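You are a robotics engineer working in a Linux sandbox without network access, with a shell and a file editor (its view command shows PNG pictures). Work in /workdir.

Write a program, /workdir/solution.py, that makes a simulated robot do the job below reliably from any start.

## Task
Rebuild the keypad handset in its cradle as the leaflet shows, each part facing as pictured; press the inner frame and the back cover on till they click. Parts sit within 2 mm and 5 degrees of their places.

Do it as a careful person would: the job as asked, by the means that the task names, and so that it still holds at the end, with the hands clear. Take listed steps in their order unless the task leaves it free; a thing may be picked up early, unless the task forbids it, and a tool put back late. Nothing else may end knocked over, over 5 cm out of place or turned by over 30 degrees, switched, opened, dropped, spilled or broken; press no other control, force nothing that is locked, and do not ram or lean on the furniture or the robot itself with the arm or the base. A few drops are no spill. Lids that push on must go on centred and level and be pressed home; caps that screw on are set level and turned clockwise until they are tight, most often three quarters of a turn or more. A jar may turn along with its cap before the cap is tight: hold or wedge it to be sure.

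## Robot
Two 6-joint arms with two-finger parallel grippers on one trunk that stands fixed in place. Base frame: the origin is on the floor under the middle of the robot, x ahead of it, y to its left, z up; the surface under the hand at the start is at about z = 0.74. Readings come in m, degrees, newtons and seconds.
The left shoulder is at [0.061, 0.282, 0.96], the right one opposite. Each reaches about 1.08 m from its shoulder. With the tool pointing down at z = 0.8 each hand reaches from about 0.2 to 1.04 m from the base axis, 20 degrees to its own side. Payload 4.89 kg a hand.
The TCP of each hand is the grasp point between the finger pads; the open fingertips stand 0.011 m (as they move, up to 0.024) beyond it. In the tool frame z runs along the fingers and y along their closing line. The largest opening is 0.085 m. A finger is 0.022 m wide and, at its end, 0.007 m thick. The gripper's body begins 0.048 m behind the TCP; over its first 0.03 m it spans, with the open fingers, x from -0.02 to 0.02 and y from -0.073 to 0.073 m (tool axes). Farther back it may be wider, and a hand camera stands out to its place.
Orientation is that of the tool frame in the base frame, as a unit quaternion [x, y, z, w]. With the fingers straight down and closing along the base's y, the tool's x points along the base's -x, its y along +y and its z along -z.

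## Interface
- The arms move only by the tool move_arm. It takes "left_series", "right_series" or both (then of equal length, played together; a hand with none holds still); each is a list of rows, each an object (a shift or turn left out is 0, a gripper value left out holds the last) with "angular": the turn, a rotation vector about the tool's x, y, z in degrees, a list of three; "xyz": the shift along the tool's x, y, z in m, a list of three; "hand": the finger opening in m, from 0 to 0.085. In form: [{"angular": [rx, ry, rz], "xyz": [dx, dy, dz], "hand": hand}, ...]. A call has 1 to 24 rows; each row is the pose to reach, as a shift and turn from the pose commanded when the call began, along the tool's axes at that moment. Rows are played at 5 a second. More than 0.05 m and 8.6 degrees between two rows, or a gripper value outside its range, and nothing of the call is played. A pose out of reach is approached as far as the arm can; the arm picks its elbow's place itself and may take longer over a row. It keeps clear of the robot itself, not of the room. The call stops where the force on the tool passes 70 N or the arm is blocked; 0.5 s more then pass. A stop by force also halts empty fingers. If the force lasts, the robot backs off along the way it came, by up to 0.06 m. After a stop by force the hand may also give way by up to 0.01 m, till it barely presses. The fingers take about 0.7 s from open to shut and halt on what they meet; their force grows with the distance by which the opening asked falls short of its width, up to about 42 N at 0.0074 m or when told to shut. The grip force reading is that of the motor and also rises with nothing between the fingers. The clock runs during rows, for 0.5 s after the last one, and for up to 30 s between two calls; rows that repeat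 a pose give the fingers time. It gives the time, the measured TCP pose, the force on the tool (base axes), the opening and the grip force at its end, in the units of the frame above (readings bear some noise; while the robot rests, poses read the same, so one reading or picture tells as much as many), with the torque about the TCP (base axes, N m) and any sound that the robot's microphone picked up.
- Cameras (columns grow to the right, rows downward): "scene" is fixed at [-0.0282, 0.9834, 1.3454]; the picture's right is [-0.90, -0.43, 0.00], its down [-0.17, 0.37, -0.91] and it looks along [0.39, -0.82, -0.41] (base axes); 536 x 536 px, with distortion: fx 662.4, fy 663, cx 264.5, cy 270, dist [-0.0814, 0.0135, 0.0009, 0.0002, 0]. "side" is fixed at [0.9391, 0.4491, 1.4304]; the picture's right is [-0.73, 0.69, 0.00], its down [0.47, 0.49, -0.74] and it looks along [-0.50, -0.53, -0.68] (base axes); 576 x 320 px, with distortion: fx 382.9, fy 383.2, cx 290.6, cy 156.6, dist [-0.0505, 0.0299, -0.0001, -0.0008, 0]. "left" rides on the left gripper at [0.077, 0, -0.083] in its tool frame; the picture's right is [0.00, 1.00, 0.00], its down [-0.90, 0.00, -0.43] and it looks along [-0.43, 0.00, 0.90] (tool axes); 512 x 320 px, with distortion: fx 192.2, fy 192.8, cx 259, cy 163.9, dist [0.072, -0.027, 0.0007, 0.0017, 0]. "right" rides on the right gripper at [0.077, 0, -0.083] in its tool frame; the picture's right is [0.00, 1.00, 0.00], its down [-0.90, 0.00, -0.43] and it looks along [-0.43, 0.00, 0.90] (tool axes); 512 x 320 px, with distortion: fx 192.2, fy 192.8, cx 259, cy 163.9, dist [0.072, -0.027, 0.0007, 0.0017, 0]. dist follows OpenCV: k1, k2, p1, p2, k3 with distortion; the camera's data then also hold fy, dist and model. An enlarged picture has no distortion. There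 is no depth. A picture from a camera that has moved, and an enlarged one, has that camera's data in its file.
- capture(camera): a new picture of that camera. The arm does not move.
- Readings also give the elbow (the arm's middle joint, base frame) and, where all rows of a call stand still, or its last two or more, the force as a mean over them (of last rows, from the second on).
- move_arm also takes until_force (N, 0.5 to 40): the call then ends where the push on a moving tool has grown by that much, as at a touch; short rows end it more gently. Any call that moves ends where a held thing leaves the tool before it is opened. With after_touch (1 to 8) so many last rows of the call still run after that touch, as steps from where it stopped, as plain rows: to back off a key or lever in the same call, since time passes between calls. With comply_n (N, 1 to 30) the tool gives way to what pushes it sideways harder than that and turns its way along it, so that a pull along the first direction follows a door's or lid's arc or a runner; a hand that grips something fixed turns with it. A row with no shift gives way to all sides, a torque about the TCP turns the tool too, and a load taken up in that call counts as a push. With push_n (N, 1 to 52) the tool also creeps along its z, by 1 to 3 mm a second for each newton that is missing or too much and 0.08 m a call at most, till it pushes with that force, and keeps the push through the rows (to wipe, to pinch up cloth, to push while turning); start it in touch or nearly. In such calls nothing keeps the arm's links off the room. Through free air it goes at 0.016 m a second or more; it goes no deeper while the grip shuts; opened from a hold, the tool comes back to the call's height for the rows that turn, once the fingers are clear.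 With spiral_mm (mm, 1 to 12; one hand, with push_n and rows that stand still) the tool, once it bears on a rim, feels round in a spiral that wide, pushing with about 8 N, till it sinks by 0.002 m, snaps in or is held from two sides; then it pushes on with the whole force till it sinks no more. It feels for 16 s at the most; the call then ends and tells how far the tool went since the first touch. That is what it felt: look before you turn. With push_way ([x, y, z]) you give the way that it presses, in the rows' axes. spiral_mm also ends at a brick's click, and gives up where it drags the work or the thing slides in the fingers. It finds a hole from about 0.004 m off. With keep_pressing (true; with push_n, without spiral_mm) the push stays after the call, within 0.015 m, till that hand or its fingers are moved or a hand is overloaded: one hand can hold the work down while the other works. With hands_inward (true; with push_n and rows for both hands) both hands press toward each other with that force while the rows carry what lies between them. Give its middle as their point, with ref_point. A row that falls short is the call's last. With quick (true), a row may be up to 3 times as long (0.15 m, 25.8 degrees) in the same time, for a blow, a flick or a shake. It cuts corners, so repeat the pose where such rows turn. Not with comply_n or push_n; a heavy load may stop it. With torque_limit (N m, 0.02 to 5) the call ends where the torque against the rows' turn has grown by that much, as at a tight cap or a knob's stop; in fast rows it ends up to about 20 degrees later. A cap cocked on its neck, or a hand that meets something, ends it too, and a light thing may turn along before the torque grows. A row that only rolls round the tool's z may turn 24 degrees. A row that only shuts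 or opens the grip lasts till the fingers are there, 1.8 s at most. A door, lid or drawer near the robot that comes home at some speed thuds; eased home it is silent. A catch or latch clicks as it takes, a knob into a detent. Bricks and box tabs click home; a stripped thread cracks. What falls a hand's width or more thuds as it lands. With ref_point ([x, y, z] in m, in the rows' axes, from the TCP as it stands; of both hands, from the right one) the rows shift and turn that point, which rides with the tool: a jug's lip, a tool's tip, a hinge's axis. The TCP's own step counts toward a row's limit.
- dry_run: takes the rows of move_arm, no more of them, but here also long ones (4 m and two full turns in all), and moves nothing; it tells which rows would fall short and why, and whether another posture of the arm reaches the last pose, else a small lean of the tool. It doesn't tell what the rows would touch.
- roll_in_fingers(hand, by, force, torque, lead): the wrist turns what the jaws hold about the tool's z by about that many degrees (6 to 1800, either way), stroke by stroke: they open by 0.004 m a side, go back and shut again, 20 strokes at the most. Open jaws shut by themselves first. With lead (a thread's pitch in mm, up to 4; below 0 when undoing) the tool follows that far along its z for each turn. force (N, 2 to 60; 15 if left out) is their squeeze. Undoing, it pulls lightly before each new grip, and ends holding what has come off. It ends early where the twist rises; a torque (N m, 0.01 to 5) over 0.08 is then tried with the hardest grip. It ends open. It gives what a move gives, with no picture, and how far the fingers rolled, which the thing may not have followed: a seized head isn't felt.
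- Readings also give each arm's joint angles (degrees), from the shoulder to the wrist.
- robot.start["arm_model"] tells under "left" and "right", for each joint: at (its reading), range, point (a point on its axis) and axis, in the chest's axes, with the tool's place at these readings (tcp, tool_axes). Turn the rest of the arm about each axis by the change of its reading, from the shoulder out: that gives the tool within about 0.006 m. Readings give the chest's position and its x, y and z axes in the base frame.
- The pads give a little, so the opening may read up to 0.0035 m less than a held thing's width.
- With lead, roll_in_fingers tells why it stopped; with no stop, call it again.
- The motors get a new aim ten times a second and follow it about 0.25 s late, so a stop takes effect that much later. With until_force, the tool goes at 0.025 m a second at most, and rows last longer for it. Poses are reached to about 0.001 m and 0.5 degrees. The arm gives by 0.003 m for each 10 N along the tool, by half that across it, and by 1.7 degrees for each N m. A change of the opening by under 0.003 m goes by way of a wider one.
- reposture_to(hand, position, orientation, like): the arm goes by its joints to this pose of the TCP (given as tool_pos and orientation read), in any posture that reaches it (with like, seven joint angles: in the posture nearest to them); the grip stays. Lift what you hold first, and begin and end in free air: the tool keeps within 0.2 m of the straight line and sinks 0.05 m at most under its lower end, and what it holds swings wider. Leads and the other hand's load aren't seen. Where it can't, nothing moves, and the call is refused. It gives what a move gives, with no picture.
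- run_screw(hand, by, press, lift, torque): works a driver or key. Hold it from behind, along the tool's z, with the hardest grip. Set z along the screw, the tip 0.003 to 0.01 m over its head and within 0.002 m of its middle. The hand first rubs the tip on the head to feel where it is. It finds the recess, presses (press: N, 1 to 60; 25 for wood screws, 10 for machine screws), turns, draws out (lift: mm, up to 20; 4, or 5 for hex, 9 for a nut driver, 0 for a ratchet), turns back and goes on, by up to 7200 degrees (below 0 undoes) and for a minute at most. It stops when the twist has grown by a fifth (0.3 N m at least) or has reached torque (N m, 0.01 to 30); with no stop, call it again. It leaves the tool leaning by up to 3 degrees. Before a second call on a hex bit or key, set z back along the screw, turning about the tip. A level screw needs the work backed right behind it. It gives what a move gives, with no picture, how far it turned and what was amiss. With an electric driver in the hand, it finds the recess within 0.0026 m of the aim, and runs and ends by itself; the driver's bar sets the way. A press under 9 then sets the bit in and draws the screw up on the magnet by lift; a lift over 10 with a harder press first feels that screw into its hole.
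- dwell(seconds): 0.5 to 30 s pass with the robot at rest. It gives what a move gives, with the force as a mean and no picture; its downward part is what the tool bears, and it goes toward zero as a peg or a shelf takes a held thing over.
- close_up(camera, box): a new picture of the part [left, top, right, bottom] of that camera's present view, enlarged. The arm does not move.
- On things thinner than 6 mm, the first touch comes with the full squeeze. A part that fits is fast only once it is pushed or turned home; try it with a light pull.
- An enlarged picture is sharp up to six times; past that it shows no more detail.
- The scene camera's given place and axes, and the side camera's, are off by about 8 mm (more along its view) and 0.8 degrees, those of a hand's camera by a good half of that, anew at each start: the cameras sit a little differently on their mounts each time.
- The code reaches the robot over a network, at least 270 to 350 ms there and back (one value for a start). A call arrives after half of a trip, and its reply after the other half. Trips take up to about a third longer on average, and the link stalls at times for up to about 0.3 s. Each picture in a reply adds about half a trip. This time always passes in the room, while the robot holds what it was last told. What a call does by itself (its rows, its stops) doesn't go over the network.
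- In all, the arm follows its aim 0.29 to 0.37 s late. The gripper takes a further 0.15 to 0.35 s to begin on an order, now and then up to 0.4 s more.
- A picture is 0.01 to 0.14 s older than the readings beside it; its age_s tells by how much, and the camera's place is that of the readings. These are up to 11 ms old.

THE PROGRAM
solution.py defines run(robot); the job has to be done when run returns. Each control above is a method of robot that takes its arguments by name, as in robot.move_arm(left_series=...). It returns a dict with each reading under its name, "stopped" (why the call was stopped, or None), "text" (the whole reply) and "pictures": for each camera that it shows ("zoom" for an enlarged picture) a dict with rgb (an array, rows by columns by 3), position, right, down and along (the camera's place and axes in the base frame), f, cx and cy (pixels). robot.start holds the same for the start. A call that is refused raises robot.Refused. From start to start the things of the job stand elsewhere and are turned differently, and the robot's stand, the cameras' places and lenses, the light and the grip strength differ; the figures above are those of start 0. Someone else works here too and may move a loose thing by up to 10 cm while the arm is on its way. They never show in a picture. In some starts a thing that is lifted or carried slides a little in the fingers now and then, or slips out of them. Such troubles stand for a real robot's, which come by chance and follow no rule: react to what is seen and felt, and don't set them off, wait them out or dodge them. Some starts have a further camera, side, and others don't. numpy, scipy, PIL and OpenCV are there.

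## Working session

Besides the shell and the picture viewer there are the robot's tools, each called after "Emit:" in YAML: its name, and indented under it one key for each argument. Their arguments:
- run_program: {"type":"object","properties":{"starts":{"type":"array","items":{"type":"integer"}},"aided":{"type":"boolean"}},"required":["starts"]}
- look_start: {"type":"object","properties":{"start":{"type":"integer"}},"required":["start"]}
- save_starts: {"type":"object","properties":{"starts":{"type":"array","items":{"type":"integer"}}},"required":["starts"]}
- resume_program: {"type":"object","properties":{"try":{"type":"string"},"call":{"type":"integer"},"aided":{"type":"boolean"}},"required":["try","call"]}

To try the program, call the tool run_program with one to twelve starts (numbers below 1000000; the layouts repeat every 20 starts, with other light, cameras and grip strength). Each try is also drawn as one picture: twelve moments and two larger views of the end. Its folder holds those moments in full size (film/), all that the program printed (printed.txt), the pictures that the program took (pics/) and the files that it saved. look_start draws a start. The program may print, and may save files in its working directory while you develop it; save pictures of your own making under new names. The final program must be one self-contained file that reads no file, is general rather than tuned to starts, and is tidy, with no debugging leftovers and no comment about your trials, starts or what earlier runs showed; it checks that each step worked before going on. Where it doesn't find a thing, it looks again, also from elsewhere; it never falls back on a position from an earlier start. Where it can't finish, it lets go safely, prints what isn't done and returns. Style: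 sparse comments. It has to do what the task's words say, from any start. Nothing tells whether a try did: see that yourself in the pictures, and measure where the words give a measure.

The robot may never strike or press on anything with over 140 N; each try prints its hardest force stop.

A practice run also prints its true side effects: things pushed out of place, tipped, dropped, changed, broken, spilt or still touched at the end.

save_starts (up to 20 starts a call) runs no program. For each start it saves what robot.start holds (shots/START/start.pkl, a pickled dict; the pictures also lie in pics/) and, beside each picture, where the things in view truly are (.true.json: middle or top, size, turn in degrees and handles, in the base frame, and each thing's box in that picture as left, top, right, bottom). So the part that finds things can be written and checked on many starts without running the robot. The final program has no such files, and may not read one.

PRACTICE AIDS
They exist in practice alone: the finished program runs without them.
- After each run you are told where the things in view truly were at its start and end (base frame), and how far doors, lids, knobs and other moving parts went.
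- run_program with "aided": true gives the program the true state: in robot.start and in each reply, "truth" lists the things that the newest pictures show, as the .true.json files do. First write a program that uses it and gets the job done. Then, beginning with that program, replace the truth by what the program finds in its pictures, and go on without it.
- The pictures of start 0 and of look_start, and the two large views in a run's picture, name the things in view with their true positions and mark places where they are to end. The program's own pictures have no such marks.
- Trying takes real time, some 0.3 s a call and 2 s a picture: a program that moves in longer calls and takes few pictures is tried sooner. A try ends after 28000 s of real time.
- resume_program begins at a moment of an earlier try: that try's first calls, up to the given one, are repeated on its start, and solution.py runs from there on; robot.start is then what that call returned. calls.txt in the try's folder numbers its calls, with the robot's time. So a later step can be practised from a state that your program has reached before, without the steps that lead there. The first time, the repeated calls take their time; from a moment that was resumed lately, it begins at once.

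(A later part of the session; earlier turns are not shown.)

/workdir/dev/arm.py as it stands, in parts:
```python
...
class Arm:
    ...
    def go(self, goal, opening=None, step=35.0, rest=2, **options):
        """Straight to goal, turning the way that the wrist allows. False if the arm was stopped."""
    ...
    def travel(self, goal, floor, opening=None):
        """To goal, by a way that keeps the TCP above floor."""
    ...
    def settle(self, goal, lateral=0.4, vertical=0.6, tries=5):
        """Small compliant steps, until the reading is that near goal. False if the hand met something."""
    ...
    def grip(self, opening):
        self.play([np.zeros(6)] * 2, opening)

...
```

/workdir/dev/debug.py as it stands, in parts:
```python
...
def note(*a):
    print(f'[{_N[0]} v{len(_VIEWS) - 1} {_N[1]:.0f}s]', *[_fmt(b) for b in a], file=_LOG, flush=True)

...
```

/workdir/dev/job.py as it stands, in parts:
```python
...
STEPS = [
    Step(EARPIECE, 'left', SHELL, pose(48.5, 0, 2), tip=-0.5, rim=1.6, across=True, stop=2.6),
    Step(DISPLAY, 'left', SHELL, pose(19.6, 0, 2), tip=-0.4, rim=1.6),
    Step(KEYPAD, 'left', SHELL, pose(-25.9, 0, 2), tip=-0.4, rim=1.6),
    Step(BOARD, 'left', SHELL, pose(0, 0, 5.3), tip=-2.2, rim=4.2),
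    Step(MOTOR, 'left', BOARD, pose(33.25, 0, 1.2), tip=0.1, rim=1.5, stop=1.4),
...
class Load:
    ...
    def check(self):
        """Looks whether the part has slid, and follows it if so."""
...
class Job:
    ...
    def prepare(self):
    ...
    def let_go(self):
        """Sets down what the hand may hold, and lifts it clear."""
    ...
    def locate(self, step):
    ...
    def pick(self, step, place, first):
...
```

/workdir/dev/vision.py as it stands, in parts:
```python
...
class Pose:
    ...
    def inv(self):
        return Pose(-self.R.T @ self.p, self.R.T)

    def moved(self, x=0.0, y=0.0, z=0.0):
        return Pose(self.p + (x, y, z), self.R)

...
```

```bash
cd /workdir; cat > dev/show.sh <<'E'
echo "=========== $1 calls $2-$3"; awk -v a=$2 -v b=$3 '{ if ($1 ~ /^[0-9]+$/) n=$1; if (n>=a && n<=b) print }' /workdir/runs/$1/trace.txt | sed -e "s/; the commanded pose is now the measured one//; s/'comply_n': 8, 'until_force': 6/C/; s/'camera': //" | cut -c1-230; awk -v a=$2 -v b=$3 '{ n=substr($1,2)+0; if (n>=a && n<=b) print }' /workdir/runs/$1/log.txt | cut -c1-200
E
sh dev/show.sh 017_start9 80 88; sh dev/show.sh 017_start9 223 236; sh dev/show.sh 017_start9 273 286; sh dev/show.sh 017_start9 376 398
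```

```text
=========== 017_start9 calls 80-88
80 145.3 left 3 [ 29.86 -95.12  -1.02] [ 0.23  0.11 -0.35] None {} -> [531.8   0.2 814.7] [0.4, -0.4, -1.0] 0.0362 5.6 []
81 146.9 left 3 [-0.45 -0.21 18.6 ] [-0.23 -0.23  0.11] None {} -> [533.2   0.1 795.8] [-1.4, 0.1, -0.7] 0.0362 6.6 []
82 close_up {'left', 'box': [198, 153, 324, 231]} []
      TRUE silver display [533.   0. 775.] (-90.0, 0)
83 148.7 left 2 [ 1.02 -0.12  6.2 ] [0. 0. 0.] None {C} -> [532.1  -0.6 790.3] [0.0, -0.6, 0.3] 0.0362 6.0 []
84 150.1 left 2 [-0.03  0.26  0.35] [0. 0. 0.] None {C} -> [531.8  -0.1 790. ] [0.5, -0.8, 0.8] 0.0362 6.0 []
85 152.1 left 5 [0. 0. 0.] [0. 0. 0.] None {'push_n': 2.5} -> [532.1  -0.1 787.5] [0.9, 0.3, 2.5] 0.0362 6.5 []
86 154.0 left 5 [0. 0. 0.] [0. 0. 0.] None {'push_n': 2.5} -> [532.1  -0.1 787.1] [0.5, -0.4, 2.5] 0.0362 6.4 []
87 close_up {'left', 'box': [198, 153, 324, 231]} []
      TRUE silver display [532.   0. 766.] (-90.0, 2)
88 156.8 left 2 [0. 0. 0.] [0. 0. 0.] 0.039 {} -> [531.8   0.1 786.5] [-0.1, 0.1, 2.3] 0.0397 0.1 []
[82 v25 147s] in hand <[ 0.01  0.01 -0.  ] [-0.    0.    0.03]> 0.85 36.20
[84 v25 150s] hover True [-0.36 -0.01  3.5 ]
[87 v26 154s] in hand <[ 0.6  -0.03 -0.  ] [ 0.    0.   -0.08]> 0.57 36.20
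[87 v26 154s] SLID <[-0.1   0.    0.33] [ 0.3   2.41 -0.16]> 0.90
[87 v26 154s] down <[-0.12  0.1   0.91] [0.2  2.15 0.05]> [ 0.5 -0.4  2.5] 0
=========== 017_start9 calls 223-236
223 349.6 right 2 [44.1  -0.16  7.86] [ 0.24 -0.09 -0.09] 0.054 {} -> [512.6 -95.4 815.8] [0.3, 0.4, 0.2] 0.0541 0.1 []
224 351.2 right 3 [ 0.02  0.57 23.86] [-0.34  0.11  0.32] 0.054 {} -> [514.5 -94.4 791.1] [0.3, -0.4, -0.4] 0.0541 0.0 []
225 close_up {'right', 'box': [126, 98, 379, 256]} []
226 353.5 right 4 [ 1.81 -0.65 15.47] [0. 0. 0.] None {C} -> [512.5 -95.  775.2] [0.2, -0.1, 0.6] 0.0541 0.0 []
227 355.1 right 2 [0. 0. 0.] [0. 0. 0.] 0.043 {} -> [512.4 -95.2 777.5] [-0.8, -0.2, 3.4] 0.0452 3.9 []
228 close_up {'right', 'box': [114, 103, 392, 277]} []
      TRUE grey inner frame [513. -94. 760.] (-90.0, 3)
229 357.0 right 4 [  0.09   0.23 -36.49] [0. 0. 0.] None {} -> [512.4 -94.1 788.3] [0.8, -0.4, 0.1] 0.0433 0.1 ['stopped in row 4 (right hand): the held thing left the tool']
230 358.8 right 4 [  0.15   0.05 -25.68] [0. 0. 0.] None {} -> [511.6 -94.2 814.1] [-0.4, -0.2, 0.3] 0.0433 0.0 []
231 361.3 right 8 [ -10.17 -119.26 -146.42] [ 0.23 -0.23 -0.11] 0.085 {} -> [ 523.  -215.   960.5] [0.2, 0.1, -0.2] 0.0854 0.0 []
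232 close_up {'right', 'box': [69, 0, 444, 234]} []
      TRUE grey inner frame [513. -94. 759.] (-90.0, 0)
233 365.3 right 8 [-34.27 120.89 139.21] [ 0.   -0.05 -0.05] 0.07 {} -> [557.1 -94.4 822.6] [-1.3, -0.4, -0.5] 0.0702 0.0 []
234 close_up {'right', 'box': [105, 9, 403, 196]} []
235 367.9 right 2 [44.15  0.1   8.56] [ 0.02 -0.03 -0.09] 0.054 {} -> [513.8 -93.8 813.4] [0.3, 0.2, 0.5] 0.0542 0.0 []
236 369.5 right 3 [ 0.98 -0.41 21.4 ] [-0.   -0.   -0.18] 0.054 {} -> [512.9 -94.3 791.9] [0.7, 0.2, 1.0] 0.0542 0.0 []
[225 v67 351s] before <[512.64 -95.   755.59] [-0.02  0.09  0.02]> 0.91
[227 v67 355s] gripped 45.20 3.90 <[ 0.25  0.19 -1.87] [-0.34 -0.11  0.14]>
[228 v68 355s] load <[1.07 0.42 0.  ] [-0.    0.    0.14]> 0.68 45.20
[229 v68 357s]    >> (stopped in row 4 (right hand): the held thing left the tool; the commanded pose is now the measured one)
[229 v68 357s] MISS it slipped out of the fingers
[232 v69 361s] ---- inner frame ((0.68 [512.11 -94.07 755.08] 0) (0.44 [480.45 -92.4  755.08] 180) (0.35 [547.11 -94.07 755.08] 0))
[234 v70 365s] inspect ((<[512.82 -94.2  755.45] [ 0.   -0.    0.07]> 0.93 0.64) (<[496.23 -94.33 752.37] [  -0.      0.   -179.69]> 0.19 0.29))
=========== 017_start9 calls 273-286
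273 close_up {'right', 'box': [212, 167, 297, 220]} []
274 427.4 right 3 [0.67 0.11 9.44] [0. 0. 0.] None {C} -> [ 527.2 -169.6  776.3] [-0.5, 0.2, -0.1] 0.0229 0.0 []
275 428.8 right 2 [-0.24 -0.14 -0.28] [0. 0. 0.] None {C} -> [ 527.3 -169.6  777.2] [0.5, -0.3, 0.8] 0.0229 0.1 []
276 430.5 right 2 [0. 0. 0.] [0. 0. 0.] 0.012 {} -> [ 527.3 -169.6  777.2] [0.1, 0.3, -0.1] 0.0148 7.4 []
277 close_up {'right', 'box': [209, 175, 299, 231]} []
      TRUE orange sim card [ 528. -169.  756.] (-90.0, 1)
278 434.1 right 4 [ -0.07   0.   -36.78] [0. 0. 0.] None {} -> [ 527.7 -170.1  813.6] [0.2, -0.1, -0.2] 0.0113 0.1 ['stopped in row 4 (right hand): the held thing left the tool']
279 435.6 right 3 [-0.    0.   -0.38] [0. 0. 0.] None {} -> [ 527.7 -170.1  813.6] [0.0, 0.3, -0.1] 0.0113 0.0 []
280 438.0 right 7 [   5.    -43.97 -146.42] [0.   0.23 0.  ] 0.085 {} -> [ 521.9 -215.3  960.9] [0.2, 0.4, 0.5] 0.0854 0.1 []
281 close_up {'right', 'box': [71, 0, 443, 233]} []
      TRUE orange sim card [ 529. -170.  755.] (-89.0, 0)
282 442.2 right 7 [-52.17  44.34 146.77] [ 0.01 -0.15  0.03] 0.07 {} -> [ 573.7 -170.5  813.1] [-0.7, 0.1, 0.1] 0.0704 0.1 []
283 close_up {'right', 'box': [203, 87, 305, 151]} []
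284 444.9 right 2 [44.99  0.48 -0.86] [ 0.09  0.11 -0.75] 0.023 {} -> [ 529.9 -170.8  814.2] [-0.1, -0.1, 0.1] 0.0231 0.0 []
285 446.4 right 3 [ 1.25  0.7  28.53] [-0.    0.11 -0.3 ] 0.023 {} -> [ 528.1 -169.2  787. ] [-0.1, 0.2, -0.4] 0.0231 0.0 []
286 close_up {'right', 'box': [210, 168, 296, 221]} []
[273 v80 425s] before <[ 527.72 -169.87  755.44] [ 0.49 -0.89  0.06]> 0.98
[276 v80 430s] gripped 14.80 7.40 <[ 0.38 -0.27 -0.33] [0.   0.11 0.06]>
[277 v81 430s] load <[0.42 0.07 0.  ] [ 0.   -0.   -0.02]> 0.65 14.80
[278 v81 434s]    >> (stopped in row 4 (right hand): the held thing left the tool; the commanded pose is now the measured one)
[278 v81 434s] MISS it slipped out of the fingers
[281 v82 438s] ---- SIM card ((0.77 [ 528.51 -170.94  755.08] 0) (0.22 [ 425.86 -160.61  755.08] 69) (0.19 [ 423.43 -177.01  755.08] 151))
[283 v83 442s] inspect ((<[ 528.7  -170.11  755.08] [ 0.   -0.    0.76]> 1.00 0.80) (<[ 524.39 -170.17  755.08] [  -0.      0.   -179.16]> 0.45 0.38))
[286 v84 446s] before <[ 528.73 -170.12  754.87] [ 0.15 -1.59  0.79]> 0.99
=========== 017_start9 calls 376-398
376 574.2 right 2 [ 0.16  0.44 -0.14] [0. 0. 0.] None {C} -> [ 478.7 -284.2  773.3] [-0.2, -0.8, -0.5] 0.0582 0.1 []
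377 575.5 right 2 [-0.08 -0.04 -0.23] [0. 0. 0.] None {C} -> [ 478.2 -284.1  774.2] [0.3, 0.0, 0.1] 0.0582 0.0 []
378 577.7 right 2 [0. 0. 0.] [0. 0. 0.] 0.047 {} -> [ 478.2 -284.1  774.2] [0.5, 0.2, 0.3] 0.0499 7.0 []
379 close_up {'right', 'box': [102, 102, 403, 291]} []
      TRUE blue back cover [ 478. -284.  755.] (-14.0, 0)
380 580.0 right 4 [  0.09   0.17 -39.65] [0. 0. 0.] None {} -> [ 477.4 -283.3  813.7] [0.4, 0.5, 0.4] 0.0499 6.9 []
381 583.0 right 10 [-282.87   33.37   -1.49] [ 0.   -0.37 76.08] None {} -> [511.9  -1.6 815.2] [0.3, -0.9, -0.7] 0.0499 7.0 []
382 584.5 right 3 [-0.6   0.94  4.81] [0.34 0.11 0.  ] None {} -> [513.2  -1.4 810.5] [-0.2, 0.4, 0.7] 0.0499 6.8 []
383 close_up {'right', 'box': [102, 103, 403, 291]} []
      TRUE blue back cover [513.  -1. 787.] (-90.0, 0)
384 586.5 right 1 [1.22 0.84 1.77] [-0.06 -0.45 -0.03] None {C} -> [512.8  -0.2 808.5] [0.3, -0.3, 1.0] 0.0499 7.3 []
385 587.8 right 2 [ 0.48 -0.13 -0.06] [0. 0. 0.] None {C} -> [511.7   0.1 808.7] [0.2, 0.0, -0.9] 0.0499 7.1 []
386 589.2 right 2 [-0.05 -0.19  0.03] [0. 0. 0.] None {C} -> [511.9   0.  808.9] [0.0, -0.3, -0.2] 0.0499 7.0 []
387 590.6 right 2 [ 0.16 -0.26  0.09] [0. 0. 0.] None {C} -> [511.7  -1.  808.4] [-0.4, -1.3, -0.2] 0.0499 7.2 []
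388 591.9 right 2 [-0.17  0.08 -0.01] [0. 0. 0.] None {C} -> [511.5  -0.9 809. ] [0.9, 0.0, -1.1] 0.0499 6.9 []
389 593.9 right 5 [0. 0. 0.] [0. 0. 0.] None {'push_n': 2.5} -> [511.8  -0.7 804.8] [0.6, -0.6, 0.9] 0.0499 6.8 []
390 595.9 right 5 [0. 0. 0.] [0. 0. 0.] None {'push_n': 2.5} -> [512.1  -0.7 802.9] [0.7, -0.1, 0.3] 0.0499 7.4 []
391 597.8 right 5 [0. 0. 0.] [0. 0. 0.] None {'push_n': 2.5} -> [512.2  -0.8 798.1] [-0.2, -0.2, 0.3] 0.0499 7.1 []
392 599.9 right 5 [0. 0. 0.] [0. 0. 0.] None {'push_n': 2.5} -> [512.3  -0.8 795.6] [2.8, 0.0, 2.2] 0.0499 7.4 []
393 601.8 right 5 [0. 0. 0.] [0. 0. 0.] None {'push_n': 2.5} -> [512.3  -0.8 795.5] [-0.6, 0.3, 2.0] 0.0499 7.5 []
394 close_up {'right', 'box': [107, 102, 399, 285]} []
      TRUE small black earpiece [561.   0. 765.] (-90.0, 0)
      TRUE square phone camera [560.   0. 771.] (-90.0, 0)
      TRUE round vibration motor [546.  -1. 770.] (-90.0, 0)
      TRUE gold loudspeaker [470.  -1. 772.] (-90.0, 0)
      TRUE orange sim card [509.  -1. 770.] (-90.0, 0)
      TRUE yellow battery [508.  -1. 773.] (-90.0, 0)
      TRUE blue back cover [513.  -1. 772.] (-90.0, 0)
      TRUE aluminium cradle [513.   0. 757.] (-90.0, 0)
395 604.4 right 2 [0. 0. 0.] [0. 0. 0.] 0.053 {} -> [511.5  -0.9 794.5] [0.0, 1.2, -0.5] 0.0527 0.1 []
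396 606.1 right 4 [ -0.07  -0.05 -12.  ] [0. 0. 0.] None {C} -> [511.6  -0.9 806.7] [-0.2, -0.4, -0.5] 0.0527 0.1 []
397 close_up {'right', 'box': [123, 102, 385, 266]} []
      TRUE square phone camera [560.   0. 772.] (-90.0, 0)
      TRUE yellow battery [508.  -1. 774.] (-90.0, 0)
398 607.8 right 1 [-0.04 -0.01 -7.3 ] [0. 0. 0.] None {} -> [511.7  -1.1 814.3] [0.2, -0.8, -0.3] 0.0527 0.1 []
[378 v112 578s] gripped 49.90 7.00 <[ 0.26 -0.63 -0.22] [-0.21 -0.27  0.19]>
[379 v113 578s] load <[ 0.29  0.16 -0.  ] [-0.  -0.   0.1]> 0.81 49.90
[383 v114 584s] in hand <[1.27 1.29 0.  ] [-0.   -0.    0.02]> 0.24 49.90
[383 v114 584s] SLID <[ 0.49 -0.05 -4.72] [ 0.24  0.32 -0.08]> 0.76
[388 v114 592s] hover True [-0.35 -0.44 14.39]
[394 v115 602s] in hand <[-0.04 -0.03 -0.  ] [-0.    0.   -0.02]> 0.68 49.90
[394 v115 602s] down <[ 0.4  -0.3   0.87] [ 0.15  0.01 -0.08]> [-0.6  0.3  2. ] 1
```

```bash
cd /workdir; cat > dev/e3.py <<'E'

def run(robot):
    job = Job(robot)
    job.prepare()
    for name, tip in (('display', -4.5), ('keypad', -4.5), ('main board', -5), ('earpiece', -4.5), ('vibration motor', -4), ('inner frame', -4.5), ('SIM card', -5), ('battery', -3), ('loudspeaker', -4)):
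        step = [s for s in STEPS if s.part.name == name][0]
        step.tip = tip
        try:
            place, first = job.locate(step)
            load = job.pick(step, place, first)
            arm = job.arm
            home = arm.at
            ref = load.held
            arm.go(Pose((*arm.at.p[:2], job.cruise), arm.at.R), step=10, rest=0)
            for k in range(4):
                if k:
                    arm.go(Pose((home.p[0] - 100 * (k % 2), home.p[1], job.cruise), home.R))
                load.check()
                note('    CARRY', name, k, ref.inv() * load.held, arm.opening, arm.squeeze)
            goal = place * load.held.inv()
            arm.travel(goal.moved(z=8), job.cruise)
            load.check()
            note('    CARRY', name, 'end', ref.inv() * load.held, arm.opening, arm.squeeze)
            goal = place * load.held.inv()
            arm.settle(goal.moved(z=0.6), 1, 0.6, 2)
            arm.grip(step.width + 8)
            arm.go(arm.at.moved(z=30))
        except Trouble as e:
            note('MISS', name, e)
            job.let_go()
E
cat > dev/buildx.sh <<'E'
cd /workdir; cat dev/vision.py dev/arm.py dev/job.py dev/$1 dev/debug.py > solution.py; python3 -m py_compile solution.py
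E
sh dev/buildx.sh e3.py
```

```text
(no output)
```

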